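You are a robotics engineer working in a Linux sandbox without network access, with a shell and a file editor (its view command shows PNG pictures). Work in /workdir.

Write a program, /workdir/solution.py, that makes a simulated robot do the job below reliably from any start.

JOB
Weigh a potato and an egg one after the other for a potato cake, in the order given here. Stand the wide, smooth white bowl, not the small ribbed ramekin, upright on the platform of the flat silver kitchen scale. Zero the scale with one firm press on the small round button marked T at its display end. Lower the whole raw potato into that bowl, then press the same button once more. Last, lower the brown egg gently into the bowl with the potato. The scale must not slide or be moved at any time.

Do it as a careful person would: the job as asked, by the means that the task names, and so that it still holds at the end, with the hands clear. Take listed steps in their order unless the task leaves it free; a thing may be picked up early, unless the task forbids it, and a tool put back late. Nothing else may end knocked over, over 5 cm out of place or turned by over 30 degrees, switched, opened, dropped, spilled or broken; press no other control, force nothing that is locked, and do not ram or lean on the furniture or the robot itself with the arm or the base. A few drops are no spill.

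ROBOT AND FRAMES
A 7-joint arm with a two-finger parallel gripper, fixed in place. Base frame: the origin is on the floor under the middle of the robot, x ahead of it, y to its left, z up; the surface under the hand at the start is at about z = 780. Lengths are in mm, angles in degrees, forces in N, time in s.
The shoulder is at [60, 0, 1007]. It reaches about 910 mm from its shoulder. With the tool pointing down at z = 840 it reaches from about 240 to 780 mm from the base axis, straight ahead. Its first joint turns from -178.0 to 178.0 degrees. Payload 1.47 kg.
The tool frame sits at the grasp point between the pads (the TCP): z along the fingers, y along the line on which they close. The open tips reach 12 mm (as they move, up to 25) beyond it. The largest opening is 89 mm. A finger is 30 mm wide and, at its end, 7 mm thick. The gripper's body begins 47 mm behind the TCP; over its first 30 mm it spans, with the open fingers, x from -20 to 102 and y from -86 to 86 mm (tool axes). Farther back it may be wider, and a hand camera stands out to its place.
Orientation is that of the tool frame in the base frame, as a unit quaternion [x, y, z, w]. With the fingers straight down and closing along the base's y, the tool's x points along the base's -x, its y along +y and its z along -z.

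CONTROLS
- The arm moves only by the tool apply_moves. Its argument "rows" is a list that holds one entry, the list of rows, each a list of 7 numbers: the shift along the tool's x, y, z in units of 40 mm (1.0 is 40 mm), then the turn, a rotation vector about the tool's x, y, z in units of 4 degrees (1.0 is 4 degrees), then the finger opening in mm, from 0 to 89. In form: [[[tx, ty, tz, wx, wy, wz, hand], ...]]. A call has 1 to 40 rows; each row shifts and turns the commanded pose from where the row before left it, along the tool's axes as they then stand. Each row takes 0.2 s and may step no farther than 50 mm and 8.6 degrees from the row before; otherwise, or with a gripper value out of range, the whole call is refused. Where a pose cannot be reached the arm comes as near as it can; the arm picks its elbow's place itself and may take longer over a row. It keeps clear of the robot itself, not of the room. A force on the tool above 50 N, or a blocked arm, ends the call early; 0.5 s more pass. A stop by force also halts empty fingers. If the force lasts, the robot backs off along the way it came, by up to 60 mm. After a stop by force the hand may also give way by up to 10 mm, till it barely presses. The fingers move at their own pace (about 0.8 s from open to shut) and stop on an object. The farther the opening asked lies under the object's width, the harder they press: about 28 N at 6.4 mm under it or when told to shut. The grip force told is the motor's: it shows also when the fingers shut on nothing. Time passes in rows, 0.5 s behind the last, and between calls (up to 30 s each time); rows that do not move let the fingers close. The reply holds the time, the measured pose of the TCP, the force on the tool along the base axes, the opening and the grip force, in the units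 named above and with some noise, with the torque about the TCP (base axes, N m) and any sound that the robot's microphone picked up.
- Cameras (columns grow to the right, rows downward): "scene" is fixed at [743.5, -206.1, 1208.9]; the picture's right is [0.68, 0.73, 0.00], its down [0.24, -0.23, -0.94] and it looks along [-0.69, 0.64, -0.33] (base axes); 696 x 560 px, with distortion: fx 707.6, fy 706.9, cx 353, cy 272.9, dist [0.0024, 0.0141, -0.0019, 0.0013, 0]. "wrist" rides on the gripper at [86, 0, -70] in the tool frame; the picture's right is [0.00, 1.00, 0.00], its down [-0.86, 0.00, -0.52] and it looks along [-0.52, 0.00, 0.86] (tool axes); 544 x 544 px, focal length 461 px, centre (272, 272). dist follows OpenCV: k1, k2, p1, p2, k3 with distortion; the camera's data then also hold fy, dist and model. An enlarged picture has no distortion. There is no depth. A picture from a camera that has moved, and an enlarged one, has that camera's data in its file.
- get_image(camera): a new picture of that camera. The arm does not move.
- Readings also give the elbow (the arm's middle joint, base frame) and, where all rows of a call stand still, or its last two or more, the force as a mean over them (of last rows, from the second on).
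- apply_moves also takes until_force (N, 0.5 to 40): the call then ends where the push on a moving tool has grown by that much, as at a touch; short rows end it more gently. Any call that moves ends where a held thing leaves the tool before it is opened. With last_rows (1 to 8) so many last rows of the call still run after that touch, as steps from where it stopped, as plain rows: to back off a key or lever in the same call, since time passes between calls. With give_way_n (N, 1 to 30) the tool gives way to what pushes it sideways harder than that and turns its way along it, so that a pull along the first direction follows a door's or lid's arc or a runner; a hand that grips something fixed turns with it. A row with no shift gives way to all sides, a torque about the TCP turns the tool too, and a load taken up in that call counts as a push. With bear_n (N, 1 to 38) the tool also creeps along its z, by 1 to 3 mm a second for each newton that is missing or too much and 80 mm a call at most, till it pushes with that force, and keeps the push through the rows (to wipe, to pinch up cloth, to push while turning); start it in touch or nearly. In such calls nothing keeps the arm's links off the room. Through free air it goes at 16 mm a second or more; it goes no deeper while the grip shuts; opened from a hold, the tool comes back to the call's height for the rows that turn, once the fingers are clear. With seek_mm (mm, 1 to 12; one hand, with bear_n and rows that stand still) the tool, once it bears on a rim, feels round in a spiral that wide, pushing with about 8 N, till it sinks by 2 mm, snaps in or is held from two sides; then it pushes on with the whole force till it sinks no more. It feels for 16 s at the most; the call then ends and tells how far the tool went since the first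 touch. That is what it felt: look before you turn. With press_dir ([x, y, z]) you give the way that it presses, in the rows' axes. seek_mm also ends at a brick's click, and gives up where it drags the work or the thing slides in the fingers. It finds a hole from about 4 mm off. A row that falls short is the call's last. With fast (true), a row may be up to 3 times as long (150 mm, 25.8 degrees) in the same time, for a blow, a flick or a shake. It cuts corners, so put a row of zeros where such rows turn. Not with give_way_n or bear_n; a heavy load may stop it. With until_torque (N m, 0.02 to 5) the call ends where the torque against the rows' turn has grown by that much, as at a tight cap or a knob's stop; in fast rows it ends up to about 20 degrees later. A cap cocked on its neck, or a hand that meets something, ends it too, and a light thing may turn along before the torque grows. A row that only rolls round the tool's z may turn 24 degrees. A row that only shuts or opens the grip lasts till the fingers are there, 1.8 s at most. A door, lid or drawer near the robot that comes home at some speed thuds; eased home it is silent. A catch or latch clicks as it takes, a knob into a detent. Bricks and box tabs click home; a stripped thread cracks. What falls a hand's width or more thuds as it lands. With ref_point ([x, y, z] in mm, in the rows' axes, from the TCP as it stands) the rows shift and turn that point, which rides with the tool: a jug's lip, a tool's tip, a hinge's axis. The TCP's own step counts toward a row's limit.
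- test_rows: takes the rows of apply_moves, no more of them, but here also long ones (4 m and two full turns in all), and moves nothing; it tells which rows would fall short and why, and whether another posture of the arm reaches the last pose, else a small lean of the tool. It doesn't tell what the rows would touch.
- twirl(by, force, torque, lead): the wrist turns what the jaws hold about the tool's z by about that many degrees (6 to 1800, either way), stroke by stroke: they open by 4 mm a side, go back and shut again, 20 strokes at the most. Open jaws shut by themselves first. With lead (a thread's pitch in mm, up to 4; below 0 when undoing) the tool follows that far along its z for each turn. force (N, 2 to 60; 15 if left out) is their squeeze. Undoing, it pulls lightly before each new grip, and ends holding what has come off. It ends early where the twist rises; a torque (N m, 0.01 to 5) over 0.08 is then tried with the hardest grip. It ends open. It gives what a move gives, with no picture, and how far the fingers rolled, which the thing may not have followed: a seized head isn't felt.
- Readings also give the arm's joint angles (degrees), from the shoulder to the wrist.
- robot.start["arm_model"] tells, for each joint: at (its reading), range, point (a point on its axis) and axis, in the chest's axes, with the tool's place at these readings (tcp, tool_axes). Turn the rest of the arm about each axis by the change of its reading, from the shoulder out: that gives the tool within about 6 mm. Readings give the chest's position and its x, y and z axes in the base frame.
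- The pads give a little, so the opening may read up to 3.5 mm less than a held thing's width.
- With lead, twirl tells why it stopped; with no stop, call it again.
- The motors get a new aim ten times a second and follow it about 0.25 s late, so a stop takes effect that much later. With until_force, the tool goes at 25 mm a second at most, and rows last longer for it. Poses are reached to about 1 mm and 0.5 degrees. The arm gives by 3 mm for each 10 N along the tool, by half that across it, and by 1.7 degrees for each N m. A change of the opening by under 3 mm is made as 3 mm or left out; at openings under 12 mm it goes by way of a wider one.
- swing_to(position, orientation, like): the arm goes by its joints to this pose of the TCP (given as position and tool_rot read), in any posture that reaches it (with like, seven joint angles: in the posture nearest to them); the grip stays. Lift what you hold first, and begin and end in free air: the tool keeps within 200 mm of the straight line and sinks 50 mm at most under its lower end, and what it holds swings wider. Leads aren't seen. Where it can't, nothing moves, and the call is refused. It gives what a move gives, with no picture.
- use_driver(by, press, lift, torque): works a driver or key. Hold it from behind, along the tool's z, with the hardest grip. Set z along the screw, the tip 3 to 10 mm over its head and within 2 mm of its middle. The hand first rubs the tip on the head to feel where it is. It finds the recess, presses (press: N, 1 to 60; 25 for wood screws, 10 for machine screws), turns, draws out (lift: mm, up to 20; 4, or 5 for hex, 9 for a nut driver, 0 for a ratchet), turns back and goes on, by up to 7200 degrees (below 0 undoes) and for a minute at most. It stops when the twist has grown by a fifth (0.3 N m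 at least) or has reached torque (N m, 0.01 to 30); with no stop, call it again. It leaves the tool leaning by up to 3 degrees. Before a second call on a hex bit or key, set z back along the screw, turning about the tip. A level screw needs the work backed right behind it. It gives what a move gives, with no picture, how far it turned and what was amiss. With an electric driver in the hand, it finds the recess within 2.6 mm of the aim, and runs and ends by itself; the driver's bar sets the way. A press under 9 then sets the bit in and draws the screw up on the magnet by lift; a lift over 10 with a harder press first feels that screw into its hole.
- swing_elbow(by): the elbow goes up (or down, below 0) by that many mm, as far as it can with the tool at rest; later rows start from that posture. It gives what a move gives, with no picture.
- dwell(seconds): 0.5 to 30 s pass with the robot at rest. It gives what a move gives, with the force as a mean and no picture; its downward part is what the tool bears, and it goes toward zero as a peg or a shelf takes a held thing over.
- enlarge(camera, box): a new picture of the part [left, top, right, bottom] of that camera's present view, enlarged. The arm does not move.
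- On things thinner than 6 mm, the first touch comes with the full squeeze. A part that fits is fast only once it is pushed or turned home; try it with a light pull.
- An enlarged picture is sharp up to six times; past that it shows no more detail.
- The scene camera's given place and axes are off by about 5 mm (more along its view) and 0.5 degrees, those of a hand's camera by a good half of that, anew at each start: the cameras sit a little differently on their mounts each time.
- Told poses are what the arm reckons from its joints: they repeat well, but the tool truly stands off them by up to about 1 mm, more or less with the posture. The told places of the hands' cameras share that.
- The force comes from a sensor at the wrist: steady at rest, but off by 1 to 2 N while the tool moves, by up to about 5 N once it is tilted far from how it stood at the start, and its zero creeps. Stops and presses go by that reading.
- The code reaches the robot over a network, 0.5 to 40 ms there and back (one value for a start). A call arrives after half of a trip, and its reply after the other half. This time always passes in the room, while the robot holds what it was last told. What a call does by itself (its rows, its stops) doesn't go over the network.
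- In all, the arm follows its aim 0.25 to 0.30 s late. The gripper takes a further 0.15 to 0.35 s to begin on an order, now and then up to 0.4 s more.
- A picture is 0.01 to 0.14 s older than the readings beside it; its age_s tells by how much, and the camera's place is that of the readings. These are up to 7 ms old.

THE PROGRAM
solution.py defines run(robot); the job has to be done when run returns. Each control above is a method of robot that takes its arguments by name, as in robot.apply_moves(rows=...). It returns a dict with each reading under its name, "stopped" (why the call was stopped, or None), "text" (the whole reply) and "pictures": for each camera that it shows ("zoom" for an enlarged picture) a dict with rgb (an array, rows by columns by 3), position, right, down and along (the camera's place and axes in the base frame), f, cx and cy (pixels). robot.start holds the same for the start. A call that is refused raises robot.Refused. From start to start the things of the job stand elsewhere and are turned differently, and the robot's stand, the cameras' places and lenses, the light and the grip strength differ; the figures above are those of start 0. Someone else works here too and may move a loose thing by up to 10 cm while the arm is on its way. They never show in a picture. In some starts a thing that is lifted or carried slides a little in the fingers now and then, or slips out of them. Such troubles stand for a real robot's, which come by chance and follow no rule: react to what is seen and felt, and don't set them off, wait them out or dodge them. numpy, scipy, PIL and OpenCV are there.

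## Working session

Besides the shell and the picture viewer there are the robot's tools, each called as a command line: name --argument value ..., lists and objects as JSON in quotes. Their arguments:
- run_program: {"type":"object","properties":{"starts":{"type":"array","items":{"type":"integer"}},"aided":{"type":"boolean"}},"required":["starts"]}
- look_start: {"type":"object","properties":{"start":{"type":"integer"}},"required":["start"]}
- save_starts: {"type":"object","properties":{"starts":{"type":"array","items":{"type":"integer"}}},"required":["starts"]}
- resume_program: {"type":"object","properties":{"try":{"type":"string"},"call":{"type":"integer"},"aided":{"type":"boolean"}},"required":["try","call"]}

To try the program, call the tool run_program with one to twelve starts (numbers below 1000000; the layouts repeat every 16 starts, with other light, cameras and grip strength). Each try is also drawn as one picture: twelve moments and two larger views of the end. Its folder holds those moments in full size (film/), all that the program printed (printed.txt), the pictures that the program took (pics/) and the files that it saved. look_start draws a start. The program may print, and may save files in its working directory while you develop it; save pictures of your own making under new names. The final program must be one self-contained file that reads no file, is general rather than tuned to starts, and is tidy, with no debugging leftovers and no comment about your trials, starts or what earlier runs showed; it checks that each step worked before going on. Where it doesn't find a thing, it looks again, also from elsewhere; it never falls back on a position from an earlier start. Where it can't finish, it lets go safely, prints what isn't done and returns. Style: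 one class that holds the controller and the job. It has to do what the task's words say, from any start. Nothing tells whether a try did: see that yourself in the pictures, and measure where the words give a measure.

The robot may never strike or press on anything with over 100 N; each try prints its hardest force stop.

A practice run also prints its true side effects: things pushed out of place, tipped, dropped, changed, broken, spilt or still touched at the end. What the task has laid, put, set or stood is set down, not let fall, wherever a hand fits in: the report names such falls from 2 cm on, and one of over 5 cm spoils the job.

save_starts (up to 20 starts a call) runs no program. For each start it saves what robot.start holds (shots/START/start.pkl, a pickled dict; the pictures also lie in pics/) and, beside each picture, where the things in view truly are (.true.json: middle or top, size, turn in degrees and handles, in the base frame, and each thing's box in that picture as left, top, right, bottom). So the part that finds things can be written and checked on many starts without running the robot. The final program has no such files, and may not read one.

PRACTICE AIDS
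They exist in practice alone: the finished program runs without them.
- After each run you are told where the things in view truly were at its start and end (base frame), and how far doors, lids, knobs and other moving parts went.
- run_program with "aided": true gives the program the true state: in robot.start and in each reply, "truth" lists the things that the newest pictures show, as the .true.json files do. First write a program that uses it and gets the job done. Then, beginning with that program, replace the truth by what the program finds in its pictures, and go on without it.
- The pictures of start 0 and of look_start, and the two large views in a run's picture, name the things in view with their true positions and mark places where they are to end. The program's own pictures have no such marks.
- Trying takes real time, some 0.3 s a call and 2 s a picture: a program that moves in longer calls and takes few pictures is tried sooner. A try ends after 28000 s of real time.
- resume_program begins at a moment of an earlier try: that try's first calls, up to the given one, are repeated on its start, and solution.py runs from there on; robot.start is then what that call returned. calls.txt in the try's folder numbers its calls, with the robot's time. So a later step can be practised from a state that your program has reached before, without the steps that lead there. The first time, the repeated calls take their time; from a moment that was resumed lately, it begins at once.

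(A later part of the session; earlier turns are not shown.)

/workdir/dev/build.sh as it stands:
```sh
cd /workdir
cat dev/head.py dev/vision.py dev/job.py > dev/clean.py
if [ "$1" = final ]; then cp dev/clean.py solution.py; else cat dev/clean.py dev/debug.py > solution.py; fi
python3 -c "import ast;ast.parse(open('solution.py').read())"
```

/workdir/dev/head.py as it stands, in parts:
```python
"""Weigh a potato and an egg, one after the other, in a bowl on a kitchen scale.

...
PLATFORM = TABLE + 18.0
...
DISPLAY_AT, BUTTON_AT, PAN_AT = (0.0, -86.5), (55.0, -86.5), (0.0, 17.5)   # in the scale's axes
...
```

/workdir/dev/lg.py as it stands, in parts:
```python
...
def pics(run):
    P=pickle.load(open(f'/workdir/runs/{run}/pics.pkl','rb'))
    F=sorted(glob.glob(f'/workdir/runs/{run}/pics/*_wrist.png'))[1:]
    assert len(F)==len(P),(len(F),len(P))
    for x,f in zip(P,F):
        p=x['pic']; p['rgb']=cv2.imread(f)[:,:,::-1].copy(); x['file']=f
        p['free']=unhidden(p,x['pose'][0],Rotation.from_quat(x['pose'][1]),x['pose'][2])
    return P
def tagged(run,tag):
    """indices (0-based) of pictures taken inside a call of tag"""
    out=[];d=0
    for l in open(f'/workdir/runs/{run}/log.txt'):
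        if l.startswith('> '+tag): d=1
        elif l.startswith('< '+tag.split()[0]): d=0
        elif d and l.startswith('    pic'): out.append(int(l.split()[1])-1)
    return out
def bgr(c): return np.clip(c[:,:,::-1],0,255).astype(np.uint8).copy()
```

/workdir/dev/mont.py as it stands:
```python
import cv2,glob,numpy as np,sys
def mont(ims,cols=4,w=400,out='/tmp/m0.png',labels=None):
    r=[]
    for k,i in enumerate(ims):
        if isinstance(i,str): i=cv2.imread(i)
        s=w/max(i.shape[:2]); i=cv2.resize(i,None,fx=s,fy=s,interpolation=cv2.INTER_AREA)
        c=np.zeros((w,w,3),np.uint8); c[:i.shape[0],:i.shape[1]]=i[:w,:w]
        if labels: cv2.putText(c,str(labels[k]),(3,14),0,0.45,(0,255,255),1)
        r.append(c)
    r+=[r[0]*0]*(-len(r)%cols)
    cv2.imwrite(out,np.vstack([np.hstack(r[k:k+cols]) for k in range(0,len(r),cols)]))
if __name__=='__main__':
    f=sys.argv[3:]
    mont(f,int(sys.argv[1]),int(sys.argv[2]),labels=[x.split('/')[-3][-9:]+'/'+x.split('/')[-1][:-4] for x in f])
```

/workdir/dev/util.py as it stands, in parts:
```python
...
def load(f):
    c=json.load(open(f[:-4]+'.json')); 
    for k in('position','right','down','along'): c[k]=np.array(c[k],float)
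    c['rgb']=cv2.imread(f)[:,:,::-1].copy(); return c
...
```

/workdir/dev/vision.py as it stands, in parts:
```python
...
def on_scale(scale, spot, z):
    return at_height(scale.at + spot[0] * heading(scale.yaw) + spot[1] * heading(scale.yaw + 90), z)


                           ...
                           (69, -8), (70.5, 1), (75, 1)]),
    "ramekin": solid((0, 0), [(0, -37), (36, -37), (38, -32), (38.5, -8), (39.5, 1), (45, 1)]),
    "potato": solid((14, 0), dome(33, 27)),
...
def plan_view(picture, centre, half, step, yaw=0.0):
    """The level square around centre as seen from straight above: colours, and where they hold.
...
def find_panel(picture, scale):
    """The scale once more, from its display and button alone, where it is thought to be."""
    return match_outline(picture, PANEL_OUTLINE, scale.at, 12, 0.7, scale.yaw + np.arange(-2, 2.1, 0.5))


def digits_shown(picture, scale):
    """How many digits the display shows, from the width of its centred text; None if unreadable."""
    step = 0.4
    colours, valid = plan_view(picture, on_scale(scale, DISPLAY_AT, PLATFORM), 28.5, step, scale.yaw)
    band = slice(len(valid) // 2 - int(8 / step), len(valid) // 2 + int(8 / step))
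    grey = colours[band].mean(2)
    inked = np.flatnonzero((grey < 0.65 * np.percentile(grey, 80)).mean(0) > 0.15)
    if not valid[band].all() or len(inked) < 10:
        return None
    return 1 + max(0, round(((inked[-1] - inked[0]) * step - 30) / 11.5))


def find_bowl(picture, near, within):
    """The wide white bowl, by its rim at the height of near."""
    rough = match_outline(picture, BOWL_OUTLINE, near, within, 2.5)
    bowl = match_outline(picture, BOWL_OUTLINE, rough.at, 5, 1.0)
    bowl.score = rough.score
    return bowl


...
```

```bash
cd /workdir; sed -n 1,420p dev/job.py
```

```text
class Weighing:
    """Moves the arm, keeps track of the things on the table, and does the job's steps."""

    def __init__(self, robot):
        self.robot = robot
        self.now = robot.start
        self.grip = WIDE_OPEN
        self.mount = np.zeros(6)
        self.things = {}
        self.first_bearing = bearing(self.position)

    # ------------------------------------------------------------ controller

    @property
    def position(self):
        return np.array(self.now["position"], float)

    @property
    def rotation(self):
        return Rotation.from_quat(self.now["tool_rot"])

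    def rows_to(self, position, rotation, pace, spin):
        """Rows along a straight line, turning the way round that the last joint allows."""
        ends = ((self.position, self.rotation), (position, rotation))
        yaws = [bearing(p) - 180 - wrist_roll(p, yaw_of(r)) for p, r in ends]
        leans = [turn(UP, -yaw) * r for yaw, (_, r) in zip(yaws, ends)]
        tipping = (leans[0].inv() * leans[1]).as_rotvec(degrees=True)
        way, swivel = position - self.position, yaws[1] - yaws[0]
        count = int(np.ceil(max(1, np.linalg.norm(way) / pace, (abs(swivel) + np.linalg.norm(tipping)) / spin)))
        path = [turn(UP, yaws[0] + swivel * t) * leans[0] * turn(tipping, t) for t in np.linspace(0, 1, count + 1)]
        return [[*(a.inv().apply(way / count) / 40).tolist(),
                 *((a.inv() * b).as_rotvec(degrees=True) / 4).tolist(), float(self.grip)]
                for a, b in zip(path, path[1:])]

    def move(self, position, rotation=None, pace=45.0, spin=8.4, **stops):
        """Go straight to a pose at pace mm and spin degrees a row; False if something stopped it."""
        rows = self.rows_to(position, self.rotation if rotation is None else rotation, pace, spin)
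        for first in range(0, len(rows), 40):
            self.now = self.robot.apply_moves(rows=[rows[first:first + 40]], **stops)
            if self.now["stopped"]:
                return False
        return True

    def shift(self, way, **how):
        return self.move(self.position + way, **how)

    def rest(self, seconds=0.5):
        """Let the arm settle; gives the mean force on the tool."""
        self.now = self.robot.dwell(seconds=seconds)
        return np.array(self.now.get("mean force", self.now["contact_force"]))

    def settle_at(self, position, rotation):
        """Take out what a longer move left over; False if the arm can't get there."""
        for _ in range(3):
            self.rest()
            if np.linalg.norm(position - self.position) < 0.7:
                break
            self.move(position, rotation, pace=15, spin=4)
        return (np.linalg.norm(position - self.position) < 3
                and np.degrees((self.rotation.inv() * rotation).magnitude()) < 3)

        self.grip = float(np.clip(opening, 0, WIDE_OPEN))
        self.now = self.robot.apply_moves(rows=[[[0, 0, 0, 0, 0, 0, self.grip]]])

    def holding(self):
        return self.now["opening"] > self.grip + 1.2 and self.now["finger_force"] > 2.5

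    def rise(self):
        if self.position[2] < TRAVEL_HEIGHT - 3:
            self.move(at_height(self.position, TRAVEL_HEIGHT), pace=25)

    def travel(self, position, rotation, opening=WIDE_OPEN):
        """Take the empty hand to a pose, over everything on the table."""
        self.rise()
        self.grip = opening
        self.move(at_height(position, max(position[2], TRAVEL_HEIGHT)), rotation)
        if position[2] < TRAVEL_HEIGHT:
            self.move(position, rotation, pace=20)

    def set_down(self, height, weight):
        """Lower the held thing, expected to land with the TCP at height, till it is borne."""
        hanging, start = self.rest(0.8), self.position
        self.move(at_height(start, height - 4), pace=0.9, until_force=1.5 + weight / 2)
        for _ in range(30):
            push = self.rest() - hanging
            if not self.holding():
                return False
            sideways = np.hypot(*push[:2])
            if sideways > max(0.5, 0.35 * push[2]) and apart(self.position, start) < 8:
                self.shift(at_height(0.6 * push / sideways, 0))
            elif push[2] > weight + 0.2:
                return True
            else:
                self.shift(-0.7 * UP)
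        return push[2] > weight / 2

    def let_go(self, slack):
        self.set_grip(self.now["opening"] + slack)
        self.rest()
        self.shift(self.rotation.apply([0, 0, -40]), pace=5)
        self.rise()

    # ------------------------------------------------------------ looking

    def picture(self):
        self.rest()
        picture = remounted(self.robot.get_image(camera="wrist")["pictures"]["wrist"], self.mount)
        return dict(picture, free=unhidden(picture, self.position, self.rotation, self.now["opening"]))

    def look_at(self, point, distance, side=0.0):
        """A picture with the point in its middle, from as nearly above it as the arm can manage."""
        for pitch, swivel in product((CAMERA_SLANT, 20, 10, 0, 42), (side, side / 2, 0, 90)):
            rotation = tool(bearing(point) - 180 + swivel, pitch)
            gaze = (rotation * turn([0, 1, 0], -CAMERA_SLANT)).apply(UP)
            position = point - distance * gaze - rotation.apply(CAMERA_AT)
            if reachable(position, rotation):
                self.travel(position, rotation)
                return self.picture()
        raise RuntimeError("a place that has to be looked at is out of reach")

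    def support(self, name, point):
        """Height of what that thing stands on, were it at this point."""
        if name in FOOD:
            for vessel, radius, depth in (("bowl", BOWL_RADIUS, BOWL_HEIGHT - BOWL_FLOOR),
                                          ("ramekin", RAMEKIN_INSIDE, RAMEKIN_HEIGHT - RAMEKIN_FLOOR)):
                if vessel in self.things and apart(point, self.things[vessel].at) < radius - 10:
                    return self.things[vessel].at[2] - depth
        if "scale" in self.things and gap_to("scale", self.things["scale"], at_height(point, TABLE)[None]) < 0:
            return PLATFORM
        return TABLE

    def detect(self, name, picture, near, within):
        """The thing as this picture shows it within that distance of near, or None."""
        if name == "scale":
            found = find_scale(picture, near, within)
        else:
            lift = BOWL_HEIGHT if name == "bowl" else FOOD[name].half_height
            for _ in range(2):
                level = at_height(near, self.support(name, near) + lift)
                found = (find_bowl(picture, level, within) if name == "bowl"
                         else find_food(picture, name, level, within))
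                if found is None:
                    return None
                near, within = found.at, 25
        return found if found.score > LEAST_SCORE[name] and apart(found.at, SHOULDER) < 820 else None

    def overviews(self):
        """Pictures from high up, fanning out from where the hand began; then from other places."""
        for radius, shift, side in ((470, 0, 0), (600, 17, 40), (380, -17, -40)):
            for offset in (0, -35, 35, -70, 70, -105, 105):
                direction = self.first_bearing + offset + shift
                if -30 < direction < 125:
                    spot = at_height(SHOULDER + radius * heading(direction), TABLE)
                    yield spot, self.look_at(spot, 490, side)

    def survey(self):
        """Note roughly where everything is."""
        for spot, picture in islice(self.overviews(), 5):
            for name in LEAST_SCORE:
                found = self.detect(name, picture, spot, 330)
                if found and (name not in self.things or found.score > self.things[name].score):
                    self.things[name] = found
            if len(self.things) == len(LEAST_SCORE):
                return

    def leads(self, name):
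        """Places where the thing may be: where it was, near there, then anywhere."""
        if name in self.things:
            last = self.things[name].at
            yield last
            views = chain(((last, self.look_at(last, 440, side)) for side in (0, 70)), self.overviews())
        else:
            views = self.overviews()
        for spot, picture in views:
            found = self.detect(name, picture, spot, 330)
            if found:
                yield found.at

    def locate(self, name):
        """Find the thing and measure it in a close, centred view; gives it and that picture."""
        for lead in self.leads(name):
            misses = 0
            for _ in range(4):
                picture = self.look_at(lead, VIEW_DISTANCE[name], 70 * misses)
                found = self.detect(name, picture, lead, 130)
                if found and apart(found.at, lead) < 30:
                    self.things[name] = found
                    return found, picture
                lead, misses = (found.at, misses) if found else (lead, misses + 1)
                if misses > 1:
                    break
        raise RuntimeError(f"the {name} is nowhere to be seen")

    def calibrate(self):
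        """Work out how the hand camera sits on its mount, by seeing the display from all round."""
        scale, _ = self.locate("scale")
        sightings = []
        for distance, side, spot in ((380, 0, PAN_AT), (240, -120, DISPLAY_AT), (240, 0, (0, -40)),
                                     (240, 120, DISPLAY_AT)):
            picture = self.look_at(on_scale(scale, spot, PLATFORM), distance, side)
            panel = find_panel(picture, scale)
            if panel.score > 0.5:
                sightings.append((picture, project(picture, on_scale(panel, DISPLAY_AT, PLATFORM))))
        if len(sightings) < 3:
            return

        def misfit(mount):
            places = np.array([on_plane(remounted(p, mount), pixel, PLATFORM) for p, pixel in sightings])
            return np.append((places - places.mean(0)) / 0.5, mount / [3, 3, 3, 0.3, 0.3, 0.3])

        fit = optimize.least_squares(misfit, np.zeros(6))
        if fit.cost < 25:
            self.mount = self.mount + fit.x

    def read_display(self):
        """How many digits the scale shows. Also keeps the scale's place exact."""
        for side in (0, 60, -60, 0):
            scale = self.things["scale"]
            picture = self.look_at(on_scale(scale, (15, DISPLAY_AT[1]), PLATFORM), 260, side)
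            panel = find_panel(picture, scale)
            if panel.score > 0.55:
                self.things["scale"] = panel
                digits = digits_shown(picture, panel)
                if digits:
                    return digits
            elif side < 0:
                self.locate("scale")
        raise RuntimeError("the scale's display can't be read")

    # ------------------------------------------------------------ planning

    def gaps(self, points, ignoring=()):
        """How far each point keeps off the table and the known things."""
        return np.min([points[..., 2] - TABLE] + [gap_to(name, thing, points)
                                                  for name, thing in self.things.items()
                                                  if name not in ignoring], 0)

    def room(self, position, rotation, opening, ignoring=()):
        return self.gaps(position + rotation.apply(hand_points(opening)), ignoring).min()

    @staticmethod
    def cheapest(options, purpose):
        """The option of least cost, out of tuples that begin with their cost."""
        if not options:
            raise RuntimeError(f"the arm has no way to {purpose}")
        return min(options, key=lambda option: option[0])[1:]

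    def plan_bowl_grasp(self, bowl, goal):
        """A pinch across the rim, leaning with the wall, that also serves at the goal."""
        options = []
        toward_robot = angle_of(2 * SHOULDER - bowl.at - goal)
        for swivel, facing in product(range(-180, 180, 10), (90, -90)):
            side = toward_robot + swivel
            rotation = turn(heading(side + 90), 17) * tool(side + facing)
            offset = (BOWL_RADIUS - 2.5) * heading(side) - 2 * UP
            ends = (bowl.at + offset, goal + offset)
            if all(reachable(end + lift * UP, rotation) for end in ends for lift in (0, 70)):
                room = min(self.room(end, rotation, 40, ["bowl"]) for end in ends)
                roll = max(abs(wrist_roll(end, side + facing)) for end in ends)
                options.append((abs(swivel) + 0.3 * roll - 8 * min(room, 20), ends[0], rotation))
        return self.cheapest(options, "take the bowl")

    def plan_food_grasp(self, name, food):
        """A grasp across the food's narrow side, as central as the things around it allow."""
        kind, options = FOOD[name], []
        nudges = np.array(list(product(np.arange(-12, 12.1, 1.0), [0], np.arange(-5, 0.1, 1.0))))
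        for swivel, flip, lean in product(range(-42, 43, 6), (0, 180), (0, 12, 24)):
            width = np.hypot(food.width * np.cos(np.radians(swivel)), food.length * np.sin(np.radians(swivel)))
            opening = min(width + kind.slack, WIDE_OPEN)
            rotation = turn(heading(bearing(food.at) - 90), lean) * tool(food.yaw + swivel + flip)
            middle = food.at + rotation.apply([0, 0, kind.depth - tip_reach(width)])
            if opening < width + 5 or not all(reachable(middle + lift * UP, rotation) for lift in (0, 110)):
                continue
            places = middle + rotation.apply(nudges)
            hand = rotation.apply(np.concatenate([hand_points(opening), hand_points(width)]))
            room = self.gaps(places[:, None] + hand, [name]).min(1)
            cost = (0.5 * np.abs(nudges[:, 0]) - 0.6 * nudges[:, 2] - 2 * np.minimum(room, kind.margin)
                    + 0.2 * abs(swivel) + 0.2 * lean + 0.005 * abs(wrist_roll(middle, yaw_of(rotation))))
            options.append((cost.min(), places[cost.argmin()], rotation, opening, width))
        return self.cheapest(options, f"take the {name}")

    def plan_potato_place(self, potato, position, rotation):
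        """Lay the potato to one side of the bowl's floor, which leaves the egg the other side."""
        bowl, options = self.things["bowl"], []
        floor = bowl.at - (BOWL_HEIGHT - BOWL_FLOOR - FOOD["potato"].half_height) * UP
        away = bowl.at - self.things["egg"].at if "egg" in self.things else heading(bearing(bowl.at) + 90)
        for side, swivel, flip, roll, aside in product((90, -90), (0, -35, 35), (90, -90), (0, 5, 10), range(0, 15, 2)):
            side += bearing(bowl.at) + swivel
            change = turn(heading(side - 90), roll) * turn(UP, side + flip - potato.yaw)
            place = floor + aside * heading(side) + change.apply(position - potato.at)
            if all(reachable(place + lift * UP, change * rotation) for lift in (0, 90)):
                room = self.room(place, change * rotation, potato.width + 5, ["potato"])
                cost = 0.05 * abs(swivel) - 4 * min(room, 1.5) - aside - 0.4 * roll - np.sign(away @ heading(side))
                options.append((cost, place, change * rotation))
        return self.cheapest(options, "put the potato into the bowl")

    def plan_egg_place(self, egg, position, rotation):
        """The lowest place beside the potato that the egg and the fingers can both get down to."""
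        bowl, options = self.things["bowl"], []
        levels = bowl.at[2] + np.arange(-38.0, 30.0)
        for side, flip in product(range(0, 360, 10), (0, 180)):
            change = turn(UP, side + flip - yaw_of(rotation))
            hold = change.apply(position - egg.at)
            if not all(reachable(bowl.at + hold + lift * UP, change * rotation) for lift in (0, 60)):
                continue
            hand = hold + (change * rotation).apply(hand_points(egg.width + 3))
            hand = hand[hand[:, 2] < 50]
            for out in range(30, 50, 2):
                middles = at_height(bowl.at + out * heading(side), 0) + levels[:, None] * UP
                fits = np.minimum(self.gaps(middles, ["egg"]) - 22,
                                  self.gaps(middles[:, None] + hand, ["egg"]).min(1)) > 0
                if fits.any():
                    middle = middles[fits.argmax()]
                    options.append((middle[2], middle + hold, change * rotation))
        return self.cheapest(options, "put the egg into the bowl")

    def bowl_route(self, start, goal):
        """Waypoints that take the low-carried bowl around the egg's ramekin and the potato."""
        route, way = [], at_height(goal - start, 0)
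        for name in FOOD:
            if name in self.things and np.linalg.norm(way) > 50:
                other = self.things[name].at
                share = (other - start) @ way / (way @ way)
                beside = at_height(start + share * way - other, 0)
                if 0.1 < share < 0.9 and np.linalg.norm(beside) < 150:
                    route.append((share, other + 150 * heading(angle_of(beside))))
        return [point for _, point in sorted(route, key=lambda stop: stop[0])] + [goal]

    # ------------------------------------------------------------ handling

    def take(self, name, position, rotation, opening, closed):
        """Come down on the thing, grip it and lift it a little; gives its weight, or None."""
        thing, along = self.things[name], rotation.apply(UP)
        hover = position - (70 if name == "bowl" else 60) * along
        self.travel(hover, rotation, opening)
        if not self.settle_at(hover, rotation) or not self.still_there(name, thing):
            return None
        empty = self.rest()
        self.move(position - 32 * along, rotation, pace=5, until_force=3)
        if not self.now["stopped"]:
            self.settle_at(position - 32 * along, rotation)
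            self.move(position, rotation, pace=1.5, until_force=3)
        if (position - self.position) @ along > 5:
            self.move(hover, rotation, pace=8)
            return None
        self.set_grip(closed)
        self.rest()
        if self.holding():
            self.shift(15 * UP, pace=3)
        weight = empty[2] - self.rest(0.8)[2]
        if self.holding():
            return max(weight, 0.3)
        self.set_grip(opening)
        return None

    def still_there(self, name, thing):
        """A last look from just above the grasp."""
        picture = self.picture()
        if name == "bowl":
            found = match_outline(picture, BOWL_OUTLINE, thing.at, 25, 1.5)
            found = found if found.score > 0.25 else None
        else:
            found = find_food(picture, name, thing.at, 30)
        return found is not None and apart(found.at, thing.at) < 7

    def carry(self, position, rotation=None, pace=14.0):
        """Move the held thing; False if it has left the fingers."""
        if not self.move(position, rotation, pace=pace, spin=6) and self.holding():
            raise RuntimeError("the hand met something on its way")
        return self.holding()

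    def move_bowl(self, bowl, goal):
        position, rotation = self.plan_bowl_grasp(bowl, goal)
        weight = self.take("bowl", position, rotation, 40, 0)
        if weight is None:
            return
        offset = position - bowl.at
        height = goal[2] + offset[2] + 27
        route = [bowl.at] + self.bowl_route(bowl.at, goal)
        if all(self.carry(at_height(point + offset, height), rotation, pace=10) for point in route):
            self.settle_at(at_height(goal + offset, height), rotation)
            if not self.set_down(goal[2] + offset[2], weight) and self.holding():
                raise RuntimeError("the bowl doesn't come to stand on the scale")
        bowl.at = at_height(self.position - offset, bowl.at[2])
        self.let_go(24)

    def move_food(self, name, food):
        position, rotation, opening, width = self.plan_food_grasp(name, food)
        plan_place = self.plan_potato_place if name == "potato" else self.plan_egg_place
        place, facing = plan_place(food, position, rotation)
        weight = self.take(name, position, rotation, opening, width - FOOD[name].squeeze)
        if weight is None:
            return False
        height = self.things["bowl"].at[2] + FOOD[name].half_height + 22 + position[2] - food.at[2]
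        above, done = at_height(place, height), False
        if (self.carry(at_height(position, height), rotation) and self.carry(above, facing)
                and self.settle_at(above, facing) and self.carry(place + 25 * UP, facing, pace=6)):
            done = self.set_down(place[2], weight)
        if self.holding() and not done:
            raise RuntimeError(f"the {name} doesn't come to rest in the bowl")
        food.at = at_height(self.position, food.at[2])
        self.let_go(7)
        return done

    def press_button(self, force):
        """One press with the shut fingertips, straight down, the hand turned clear of the bowl."""
        button, options = on_scale(self.things["scale"], BUTTON_AT, BUTTON_TOP), []
        for yaw, aside in product(range(0, 360, 5), (-4, 0, 4)):
            position = button + aside * heading(yaw) + tip_reach(0) * UP
            if reachable(position, tool(yaw)):
                room = self.room(position - 3 * UP, tool(yaw), 0, ["scale"])
                options.append((0.5 * abs(aside) - min(room, 20), position, tool(yaw)))
        position, rotation = self.cheapest(options, "reach the button")
        self.travel(position + 50 * UP, rotation, 0)
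        self.move(position + 6 * UP, rotation, pace=5, until_force=4)
        if self.now["stopped"] or not self.settle_at(position + 6 * UP, rotation):
            return
        down, up = [0, 0, 0.5 / 40, 0, 0, 0, 0], [0, 0, -5 / 40, 0, 0, 0, 0]
        rows = [down] * int(22 + 0.7 * force) + [up] * 4
```

```bash
cd /workdir; sed -n 421,900p dev/job.py
```

```text
        self.now = self.robot.apply_moves(rows=[rows], until_force=force, last_rows=4)

    # ------------------------------------------------------------ the job

    def stand_bowl(self):
        self.survey()
        self.calibrate()
        for _ in range(ATTEMPTS):
            goal = on_scale(self.locate("scale")[0], BOWL_SPOT, PLATFORM + BOWL_HEIGHT)
            bowl, _ = self.locate("bowl")
            if apart(bowl.at, goal) < 12 and self.read_display() > 1:
                return
            self.move_bowl(bowl, goal)
        raise RuntimeError("the bowl doesn't stand on the scale's platform")

    def zero_scale(self):
        for force in (6, 6, 12, 20):
            self.press_button(force)
            if self.read_display() == 1:
                return
        raise RuntimeError("the scale doesn't go to zero")

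    def add(self, name):
        for _ in range(ATTEMPTS):
            food, picture = self.locate(name)
            if name == "egg":
                ramekin = match_outline(picture, RAMEKIN_OUTLINE, at_height(food.at, TABLE + RAMEKIN_HEIGHT), 90, 0.8)
                if ramekin.score > 0.4:
                    self.things["ramekin"] = ramekin
            if apart(food.at, self.things["bowl"].at) > BOWL_RADIUS - 10:
                if not self.move_food(name, food):
                    continue
                food, picture = self.locate(name)
            bowl = self.locate("bowl")[0]
            if apart(food.at, bowl.at) < BOWL_RADIUS - 10 and self.read_display() > 1:
                return
        raise RuntimeError(f"the {name} isn't in the bowl")

    def give_up(self):
        """Put down whatever is held where it is, and draw the hand back."""
        if self.holding():
            self.move(at_height(self.position, TABLE + 20), pace=2, until_force=2.5)
            self.let_go(12)
        self.rise()

    def run(self):
        steps = [("stand the bowl on the scale", self.stand_bowl),
                 ("zero the scale", self.zero_scale),
                 ("lower the potato into the bowl", lambda: self.add("potato")),
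                 ("zero the scale again", self.zero_scale),
                 ("lower the egg into the bowl", lambda: self.add("egg"))]
        for number, (_, step) in enumerate(steps):
            try:
                step()
            except (RuntimeError, self.robot.Refused) as trouble:
                self.give_up()
                print(f"Stopped: {trouble}. Not done: {'; '.join(name for name, _ in steps[number:])}.")
                return
        self.shift(60 * UP)
        print("Done: the potato and the egg are weighed and lie in the bowl on the scale.")


def run(robot):
    Weighing(robot).run()
```

```bash
cd /workdir; cat dev/lg.py; ls runs; ls runs/006_start0 runs/006_start0/pics | head -60; grep -v '^    pic\|^> ' runs/006_start0/log.txt | cut -c1-200 | sed -n 1,400p | grep -v '^    #' 
```

```text
import sys,pickle,glob,time,json,os
exec(open('/workdir/dev/clean.py').read())
sys.path.insert(0,'/workdir/dev')
from mont import mont
def pics(run):
    P=pickle.load(open(f'/workdir/runs/{run}/pics.pkl','rb'))
    F=sorted(glob.glob(f'/workdir/runs/{run}/pics/*_wrist.png'))[1:]
    assert len(F)==len(P),(len(F),len(P))
    for x,f in zip(P,F):
        p=x['pic']; p['rgb']=cv2.imread(f)[:,:,::-1].copy(); x['file']=f
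        p['free']=unhidden(p,x['pose'][0],Rotation.from_quat(x['pose'][1]),x['pose'][2])
    return P
def tagged(run,tag):
    """indices (0-based) of pictures taken inside a call of tag"""
    out=[];d=0
    for l in open(f'/workdir/runs/{run}/log.txt'):
        if l.startswith('> '+tag): d=1
        elif l.startswith('< '+tag.split()[0]): d=0
        elif d and l.startswith('    pic'): out.append(int(l.split()[1])-1)
    return out
def bgr(c): return np.clip(c[:,:,::-1],0,255).astype(np.uint8).copy()
002_start1
003_start0
004_start0
005_start1
005_start10
005_start14
005_start3
005_start6
005_start9
006_start0
006_start2
runs/006_start0:
calls.txt
film
film.png
log.txt
pics
pics.pkl
printed.txt
solution.py

runs/006_start0/pics:
000_scene.json
000_scene.png
000_wrist.json
000_wrist.png
004_wrist.json
004_wrist.png
007_wrist.json
007_wrist.png
011_wrist.json
011_wrist.png
014_wrist.json
014_wrist.png
018_wrist.json
018_wrist.png
023_wrist.json
023_wrist.png
028_wrist.json
028_wrist.png
033_wrist.json
033_wrist.png
037_wrist.json
037_wrist.png
040_wrist.json
040_wrist.png
048_wrist.json
048_wrist.png
062_wrist.json
062_wrist.png
065_wrist.json
065_wrist.png
069_wrist.json
069_wrist.png
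079_wrist.json
079_wrist.png
118_wrist.json
118_wrist.png
121_wrist.json
121_wrist.png
124_wrist.json
124_wrist.png
135_wrist.json
135_wrist.png
139_wrist.json
139_wrist.png
145_wrist.json
145_wrist.png
190_wrist.json
190_wrist.png
193_wrist.json
      TRUE small glass bowl [770.0, 263.0, 801.0] -45.0 0
< detect scale None  cpu 0.3
< detect bowl {at=[328.5, 224.4, 847.0] yaw=0.00 score=0.94} err [1.5, 0.4] dz 33 dyaw -73.0 cpu 0.0
< detect potato None  cpu 0.6
< detect egg {at=[417.3, 464.7, 804.0] yaw=174.04 length=46.89 width=43.12 score=0.38} err [0.3, 1.7] dz -9 dyaw 47.0 cpu 0.5
< detect scale None  cpu 0.2
< detect bowl None  cpu 0.0
< detect potato None  cpu 0.1
< detect egg None  cpu 0.1
< detect scale {at=[193.1, 473.7, 798.0] yaw=315.00 score=0.94} err [2.1, -0.3] dz 9 dyaw 0.0 cpu 0.2
< detect bowl None  cpu 0.0
< detect potato {at=[33.4, 632.9, 806.5] yaw=-167.53 length=100.02 width=72.34 score=0.61} err [0.4, -1.1] dz 0 dyaw -9.5 cpu 0.6
< detect egg {at=[423.8, 460.8, 804.0] yaw=149.22 length=52.88 width=42.00 score=0.32} err [6.8, -2.2] dz -9 dyaw 22.2 cpu 0.4
< detect scale {at=[193.4, 473.4, 798.0] yaw=315.00 score=0.94} err [2.4, -0.6] dz 9 dyaw 0.0 cpu 0.2
< locate  ({at=[193.4, 473.4, 798.0] yaw=315.00 score=0.94}, <pic>) err [2.4, -0.6] dz 9 dyaw 0.0 cpu 0.2
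< calibrate  None [-2.46  1.73  0.66  0.01 -0.   -0.  ] cpu 0.5
< detect scale {at=[190.5, 472.6, 798.0] yaw=315.00 score=0.91} err [-0.5, -1.4] dz 9 dyaw 0.0 cpu 0.2
< locate  ({at=[190.5, 472.6, 798.0] yaw=315.00 score=0.91}, <pic>) err [-0.5, -1.4] dz 9 dyaw 0.0 cpu 0.2
< detect bowl {at=[325.6, 224.6, 847.0] yaw=0.00 score=0.94} err [-1.4, 0.6] dz 33 dyaw -73.0 cpu 0.0
< locate  ({at=[325.6, 224.6, 847.0] yaw=0.00 score=0.94}, <pic>) err [-1.4, 0.6] dz 33 dyaw -73.0 cpu 0.0
< plan_bowl_grasp  ([338.4, 153.7, 845.0], R(yaw -170 z [-0.05, 0.29, -0.96]))  cpu 0.0
< still_there  True  cpu 0.0
      TRUE serving dish [371.0, 177.0, 814.0] -107.0 0
< take  None  cpu 0.0
< move_bowl  None  cpu 0.1
< detect scale {at=[190.5, 472.8, 798.0] yaw=315.00 score=0.92} err [-0.5, -1.2] dz 9 dyaw 0.0 cpu 0.2
< locate  ({at=[190.5, 472.8, 798.0] yaw=315.00 score=0.92}, <pic>) err [-0.5, -1.2] dz 9 dyaw 0.0 cpu 0.2
< detect bowl {at=[370.1, 176.5, 847.0] yaw=0.00 score=0.88} err [-0.9, -0.5] dz 33 dyaw -72.0 cpu 0.0
< detect bowl {at=[370.2, 176.5, 847.0] yaw=0.00 score=0.92} err [-0.8, -0.5] dz 33 dyaw -72.0 cpu 0.0
< locate  ({at=[370.2, 176.5, 847.0] yaw=0.00 score=0.92}, <pic>) err [-0.8, -0.5] dz 33 dyaw -72.0 cpu 0.1
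< plan_bowl_grasp  ([364.8, 104.7, 845.0], R(yaw -184 z [0.02, 0.29, -0.96]))  cpu 0.0
< still_there  True  cpu 0.0
      TRUE serving dish [371.0, 178.0, 814.0] -108.0 0
      TRUE serving dish [372.0, 177.0, 827.0] -109.0 2
< take  3.50  cpu 0.1
      TRUE serving dish [371.0, 178.0, 859.0] -109.0 2
      TRUE serving dish [209.0, 494.0, 859.0] -109.0 1
      TRUE serving dish [205.0, 492.0, 858.0] -109.0 2
      TRUE serving dish [206.0, 492.0, 858.0] -109.0 2
      TRUE serving dish [206.0, 491.0, 833.0] -109.0 2
      TRUE serving dish [206.0, 491.0, 833.0] -109.0 1
< set_down  True  cpu 0.0
      TRUE serving dish [206.0, 490.0, 832.0] -109.0 0
< let_go  None  cpu 0.0
< move_bowl  None  cpu 0.2
< detect scale {at=[190.3, 472.7, 798.0] yaw=315.00 score=0.80} err [-0.7, -1.3] dz 9 dyaw 0.0 cpu 0.2
< locate  ({at=[190.3, 472.7, 798.0] yaw=315.00 score=0.80}, <pic>) err [-0.7, -1.3] dz 9 dyaw 0.0 cpu 0.2
< detect bowl {at=[205.7, 489.4, 865.0] yaw=0.00 score=0.94} err [-0.3, -0.6] dz 33 dyaw -71.0 cpu 0.0
< locate  ({at=[205.7, 489.4, 865.0] yaw=0.00 score=0.94}, <pic>) err [-0.3, -0.6] dz 33 dyaw -71.0 cpu 0.1
< read_display  2  cpu 0.1
< press_button  None  cpu 0.1
< read_display  1  cpu 0.1
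< detect potato {at=[30.8, 632.2, 806.5] yaw=-164.60 length=96.89 width=70.53 score=0.68} err [-2.2, -1.8] dz 0 dyaw -6.6 cpu 0.8
< locate  ({at=[30.8, 632.2, 806.5] yaw=-164.60 length=96.89 width=70.53 score=0.68}, <pic>) err [-2.2, -1.8] dz 0 dyaw -6.6 cpu 0.9
< plan_food_grasp  ([30.8, 632.2, 814.1], R(yaw -165 z [0.0, 0.0, -1.0]), 88.53, 70.53)  cpu 0.9
< plan_potato_place  ([197.4, 491.8, 840.0], R(yaw 253 z [-0.17, 0.05, -0.98]))  cpu 0.1
< still_there  True  cpu 0.7
      TRUE potato [33.0, 634.0, 821.0] -158.0 0
< take  1.84  cpu 0.7
      TRUE potato [33.0, 635.0, 914.0] -158.0 0
      TRUE potato [195.0, 495.0, 913.0] -100.0 10
      TRUE potato [196.0, 494.0, 914.0] -100.0 10
      TRUE potato [196.0, 496.0, 915.0] -100.0 10
      TRUE potato [196.0, 496.0, 914.0] -100.0 10
      TRUE potato [196.0, 494.0, 915.0] -100.0 10
      TRUE potato [195.0, 496.0, 859.0] -100.0 10
      TRUE potato [196.0, 496.0, 837.0] -100.0 10
      TRUE potato [195.0, 495.0, 836.0] -100.0 10
      TRUE potato [196.0, 494.0, 836.0] -100.0 10
      TRUE potato [196.0, 494.0, 835.0] -100.0 10
< set_down  True  cpu 0.1
      TRUE serving dish [206.0, 491.0, 832.0] -109.0 0
      TRUE potato [198.0, 493.0, 834.0] -100.0 15
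< let_go  None  cpu 0.0
< move_food  True  cpu 1.9
< detect potato {at=[195.7, 490.5, 832.5] yaw=74.32 length=96.73 width=67.98 score=0.64} err [-2.3, -2.5] dz -2 dyaw -5.7 cpu 0.8
< locate  ({at=[195.7, 490.5, 832.5] yaw=74.32 length=96.73 width=67.98 score=0.64}, <pic>) err [-2.3, -2.5] dz -2 dyaw -5.7 cpu 0.8
< detect bowl {at=[206.2, 489.8, 865.0] yaw=0.00 score=0.92} err [0.2, -1.2] dz 33 dyaw -71.0 cpu 0.0
< locate  ({at=[206.2, 489.8, 865.0] yaw=0.00 score=0.92}, <pic>) err [0.2, -1.2] dz 33 dyaw -71.0 cpu 0.0
< read_display  2  cpu 0.1
< press_button  None  cpu 0.1
< read_display  1  cpu 0.1
< detect egg {at=[415.2, 461.9, 804.0] yaw=139.24 length=50.26 width=43.21 score=0.45} err [-1.8, -1.1] dz -9 dyaw 12.2 cpu 0.5
< locate  ({at=[415.2, 461.9, 804.0] yaw=139.24 length=50.26 width=43.21 score=0.45}, <pic>) err [-1.8, -1.1] dz -9 dyaw 12.2 cpu 0.5
< plan_food_grasp  ([415.2, 461.9, 817.6], R(yaw 319 z [0.0, 0.0, -1.0]), 48.71, 43.21)  cpu 1.0
< plan_egg_place  ([248.2, 489.8, 866.6], R(yaw 0 z [0.0, 0.0, -1.0]))  cpu 1.4
< still_there  False  cpu 0.3
< take  None  cpu 0.3
< move_food  False  cpu 2.7
< detect egg {at=[415.1, 462.1, 812.0] yaw=140.64 length=48.34 width=41.41 score=0.45} err [-1.9, -0.9] dz -1 dyaw 13.6 cpu 0.5
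< locate  ({at=[415.1, 462.1, 812.0] yaw=140.64 length=48.34 width=41.41 score=0.45}, <pic>) err [-1.9, -0.9] dz -1 dyaw 13.6 cpu 0.6
< plan_food_grasp  ([415.9, 461.5, 825.8], R(yaw 321 z [0.0, 0.0, -1.0]), 46.91, 41.41)  cpu 1.1
< plan_egg_place  ([244.7, 475.8, 863.8], R(yaw -200 z [0.0, 0.0, -1.0]))  cpu 1.5
< still_there  True  cpu 0.3
      TRUE egg [417.0, 463.0, 813.0] -55.0 39
< take  None  cpu 0.3
< move_food  False  cpu 2.9
< detect egg {at=[415.3, 462.7, 812.0] yaw=140.09 length=48.57 width=41.64 score=0.45} err [-1.7, -0.3] dz -1 dyaw 15.1 cpu 0.5
< locate  ({at=[415.3, 462.7, 812.0] yaw=140.09 length=48.57 width=41.64 score=0.45}, <pic>) err [-1.7, -0.3] dz -1 dyaw 15.1 cpu 0.5
< plan_food_grasp  ([415.3, 462.7, 825.8], R(yaw 320 z [0.0, 0.0, -1.0]), 47.14, 41.64)  cpu 1.0
< plan_egg_place  ([248.2, 489.8, 865.8], R(yaw 0 z [0.0, 0.0, -1.0]))  cpu 1.4
< still_there  True  cpu 0.3
< take  None  cpu 0.3
< move_food  False  cpu 2.7
< detect egg {at=[415.3, 463.0, 812.0] yaw=139.93 length=48.61 width=41.53 score=0.46} err [-1.7, -0.0] dz -1 dyaw 14.9 cpu 0.5
< locate  ({at=[415.3, 463.0, 812.0] yaw=139.93 length=48.61 width=41.53 score=0.46}, <pic>) err [-1.7, -0.0] dz -1 dyaw 14.9 cpu 0.5
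< plan_food_grasp  ([415.3, 463.0, 825.8], R(yaw 320 z [0.0, 0.0, -1.0]), 47.03, 41.53)  cpu 1.0
< plan_egg_place  ([248.2, 489.8, 865.8], R(yaw -0 z [0.0, 0.0, -1.0]))  cpu 1.3
< still_there  True  cpu 0.3
< take  None  cpu 0.3
< move_food  False  cpu 2.7
< detect egg {at=[415.5, 462.7, 812.0] yaw=139.76 length=48.75 width=41.66 score=0.45} err [-1.5, -0.3] dz -1 dyaw 15.8 cpu 0.5
< locate  ({at=[415.5, 462.7, 812.0] yaw=139.76 length=48.75 width=41.66 score=0.45}, <pic>) err [-1.5, -0.3] dz -1 dyaw 15.8 cpu 0.5
< plan_food_grasp  ([415.5, 462.7, 825.8], R(yaw 320 z [0.0, 0.0, -1.0]), 47.16, 41.66)  cpu 1.0
< plan_egg_place  ([248.2, 489.8, 865.8], R(yaw 0 z [0.0, 0.0, -1.0]))  cpu 1.3
< still_there  True  cpu 0.3
      TRUE egg [418.0, 464.0, 813.0] -61.0 40
< take  None  cpu 0.3
< move_food  False  cpu 2.6
< detect egg {at=[415.9, 462.9, 812.0] yaw=139.71 length=48.63 width=41.37 score=0.45} err [-2.1, -1.1] dz -1 dyaw 20.7 cpu 0.5
< locate  ({at=[415.9, 462.9, 812.0] yaw=139.71 length=48.63 width=41.37 score=0.45}, <pic>) err [-2.1, -1.1] dz -1 dyaw 20.7 cpu 0.5
< plan_food_grasp  ([415.9, 462.9, 825.8], R(yaw 320 z [0.0, 0.0, -1.0]), 46.87, 41.37)  cpu 1.0
< plan_egg_place  ([248.2, 489.8, 865.8], R(yaw 0 z [0.0, 0.0, -1.0]))  cpu 1.3
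< still_there  True  cpu 0.3
< take  None  cpu 0.3
< move_food  False  cpu 2.5
< detect egg {at=[415.7, 462.9, 812.0] yaw=139.37 length=48.48 width=41.08 score=0.43} err [-2.3, -1.1] dz -1 dyaw 20.4 cpu 0.5
< locate  ({at=[415.7, 462.9, 812.0] yaw=139.37 length=48.48 width=41.08 score=0.43}, <pic>) err [-2.3, -1.1] dz -1 dyaw 20.4 cpu 0.5
< plan_food_grasp  ([415.7, 462.9, 825.8], R(yaw 319 z [0.0, 0.0, -1.0]), 46.58, 41.08)  cpu 1.1
< plan_egg_place  ([248.2, 489.8, 865.8], R(yaw 0 z [0.0, 0.0, -1.0]))  cpu 1.3
< still_there  True  cpu 0.3
< take  None  cpu 0.3
< move_food  False  cpu 2.7
< give_up  None  cpu 0.0
END ((bowl, {at=[206.2, 489.8, 865.0] yaw=0.00 score=0.92}), (egg, {at=[415.7, 462.9, 812.0] yaw=139.37 length=48.48 width=41.08 score=0.43}), (scale, {at=[190.5, 473.3, 798.0] yaw=315.00 score=0.82})
```

```bash
cd /workdir; cat > /tmp/d1.py <<'E'
exec(open('/workdir/dev/lg.py').read())
ims=[]
for run in ('006_start0','006_start2'):
    P=pics(run)
    for i in tagged(run,'read_display')+tagged(run,'calibrate'):
        x=P[i]; sc=x['things'].get('scale')
        if sc is None: continue
        pan=find_panel(x['pic'],sc)
        c,v=plan_view(x['pic'],on_scale(pan,DISPLAY_AT,PLATFORM),40,0.25,pan.yaw)
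        im=bgr(c)[::-1][90:230].copy()
        cv2.putText(im,f'{run[-1]} {i} {pan.score:.2f} {digits_shown(x["pic"],pan)}',(2,12),0,0.45,(0,0,255),1)
        ims.append(im)
while len(ims)%4: ims.append(ims[0]*0)
cv2.imwrite('/tmp/m0.png',np.vstack([np.hstack(ims[i:i+4]) for i in range(0,len(ims),4)]))
E
python3 /tmp/d1.py
```

```text
(no output)
```

View /tmp/m0.png

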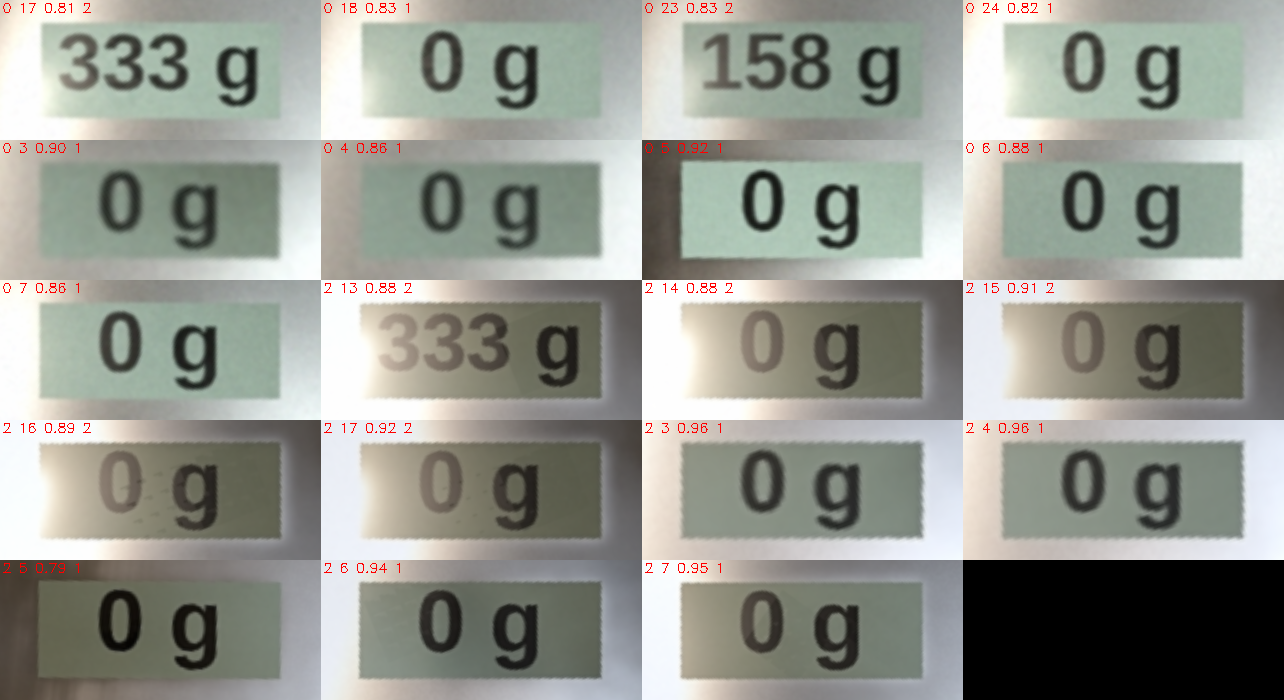

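```bash
cd /workdir; python3 - <<'E'
import re
v=open('dev/vision.py').read()
a=v.index('def digits_shown'); b=v.index('def find_bowl')
v=v[:a]+'''def digits_shown(picture, scale):
    """How many digits the display shows, from the width of its centred text; None if unreadable."""
    step = 0.4
    colours, valid = plan_view(picture, on_scale(scale, DISPLAY_AT, PLATFORM), 28, step, scale.yaw)
    middle = len(valid) // 2
    band = slice(middle - int(4 / step), middle + int(7 / step))
    grey = colours[band].mean(2)
    blank = ndimage.grey_closing(grey, size=(1, int(6 / step)))
    inked = (np.flatnonzero((grey < 0.9 * blank).mean(0) > 0.35) - middle) * step
    if not valid[band].all() or len(inked) < 10 or abs(inked[0] + inked[-1]) > 5:
        return None
    return 1 + max(0, round((inked[-1] - inked[0] - 29) / 10.5))


'''+v[b:]
v=v.replace('(39.5, 1), (45, 1)]),','(39.5, 1), (55, 1)]),')
open('dev/vision.py','w').write(v)
E
bash dev/build.sh; cat >> /tmp/d1.py <<'E'
E
python3 /tmp/d1.py
cat > /tmp/g.py <<'E'
import json,glob,numpy as np
for s in range(16):
    T={}
    for f in glob.glob(f'/workdir/shots/{s}/pics/*.true.json'):
        j=json.load(open(f)); j=j['things'] if isinstance(j,dict) else j
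        for x in j: T[x['name']]=x
    out=[]
    job=[n for n in T if n in('egg','potato','serving dish','kitchen scale')]
    for n in job:
        if n=='kitchen scale': continue
        o=min(((np.hypot(*np.subtract(T[n]['centre'],T[m]['centre'])[:2]),m) for m in T if m not in job and 'centre' in T[m] and 'ramekin' not in m and 'small glass' not in m),default=(0,''))
        p=min(((np.hypot(*np.subtract(T[n]['centre'],T[m]['centre'])[:2]),m) for m in job if m!=n),default=(0,''))
        out.append(f'{n[:6]}: {o[1][:8]} {o[0]:.0f} / {p[1][:7]} {p[0]:.0f}')
    print(s,' | '.join(out))
print({n:(x.get('size')) for n,x in T.items()})
E
python3 /tmp/g.py
```

```text
0 servin: kitchen  218 / egg 255 | potato: kitchen  293 / kitchen 225 | egg: measurin 181 / kitchen 226
1 servin: kitchen  147 / kitchen 223 | potato: kitchen  327 / kitchen 297 | egg: kitchen  263 / kitchen 226
2 servin: kitchen  270 / egg 264 | potato: kitchen  222 / kitchen 168 | egg: measurin 181 / kitchen 226
3 servin: kitchen  173 / kitchen 241 | potato: kitchen  265 / kitchen 174 | egg: kitchen  293 / kitchen 251
4 servin: measurin 235 / egg 265 | potato: kitchen  210 / kitchen 149 | egg: measurin 181 / serving 265
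5 servin: measurin 277 / egg 326 | potato: kitchen  233 / kitchen 167 | egg: measurin 182 / kitchen 218
6 servin: kitchen  330 / egg 246 | potato: teaspoon 120 / kitchen 195 | egg: kitchen  263 / kitchen 226
7 servin: kitchen  312 / egg 260 | potato: kitchen  272 / kitchen 201 | egg: kitchen  306 / serving 260
8 servin: kitchen  292 / egg 223 | potato: kitchen  300 / kitchen 240 | egg: kitchen  276 / serving 223
9 servin: kitchen  187 / egg 145 | potato: kitchen  211 / kitchen 193 | egg: kitchen  263 / serving 145
10 servin: kitchen  239 / egg 248 | potato: teaspoon 127 / kitchen 239 | egg: kitchen  267 / serving 248
11 servin: measurin 339 / egg 351 | potato: kitchen  231 / kitchen 188 | egg: measurin 181 / kitchen 226
12 servin: measurin 237 / egg 273 | potato: kitchen  281 / kitchen 218 | egg: measurin 182 / kitchen 226
13 servin: kitchen  348 / egg 279 | potato: kitchen  269 / kitchen 236 | egg: kitchen  263 / kitchen 226
14 servin: kitchen  211 / egg 210 | potato: kitchen  362 / kitchen 261 | egg: kitchen  250 / serving 210
15 servin: kitchen  413 / egg 276 | potato: kitchen  217 / kitchen 157 | egg: kitchen  267 / kitchen 225
{'serving dish': [150.0, 148.0, 68.0], 'kitchen scale pan': [146.0, 140.0], 'kitchen scale tare button': None, 'potato': [91.0, 66.0, 53.0], 'egg': [42.0, 42.0, 55.0], 'kitchen scale': [170.0, 220.0, 18.0], 'ramekin': [90.0, 88.0, 46.0]}
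```

View /tmp/m0.png

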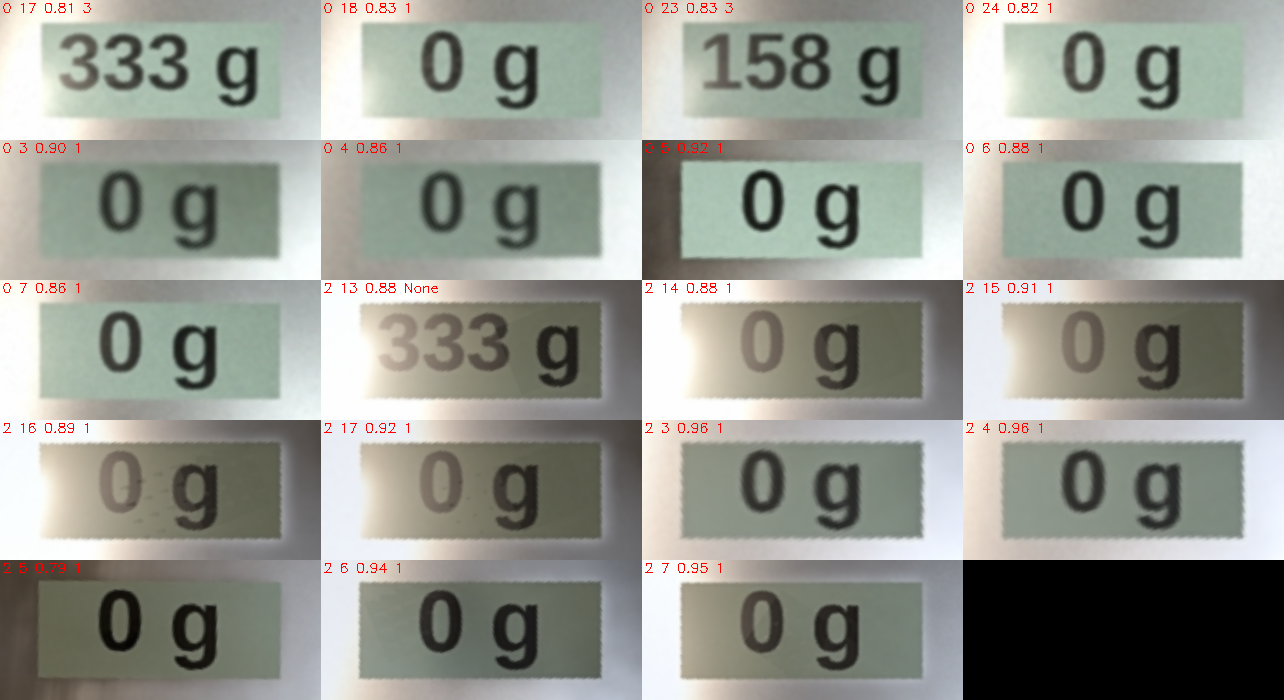

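```bash
cd /workdir; cat > /tmp/g.py <<'E'
import json,glob,numpy as np
seen={}
for s in range(16):
    T={}
    for f in glob.glob(f'/workdir/shots/{s}/pics/*.true.json'):
        j=json.load(open(f)); j=j['things'] if isinstance(j,dict) else j
        for x in j: T[x['name']]=x
    job=[n for n in T if n in('egg','potato','serving dish','kitchen scale')]
    o=[]
    for m,x in T.items():
        if m in job or 'kitchen scale' in m or m=='ramekin': continue
        seen[m]=x
        if 'centre' in x:
            d=min((np.hypot(*np.subtract(T[n]['centre'],x['centre'])[:2]),n) for n in job)
            v=np.subtract(x['centre'],T[d[1]]['centre'])
            o.append(f"{m[:12]} {d[1][:3]} {d[0]:.0f}@{np.degrees(np.arctan2(v[1],v[0])):.0f} yaw{x['yaw']:.0f}")
    print(s,T.get('egg',{}).get('centre'),' | '.join(o))
for m,x in seen.items(): print(m,{k:v for k,v in x.items() if k not in('name','box')})
E
python3 /tmp/g.py
```

```text
Traceback (most recent call last):
  File "/tmp/g.py", line 16, in <module>
    o.append(f"{m[:12]} {d[1][:3]} {d[0]:.0f}@{np.degrees(np.arctan2(v[1],v[0])):.0f} yaw{x['yaw']:.0f}")
                                                                                          ~^^^^^^^
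KeyError: 'yaw'
```

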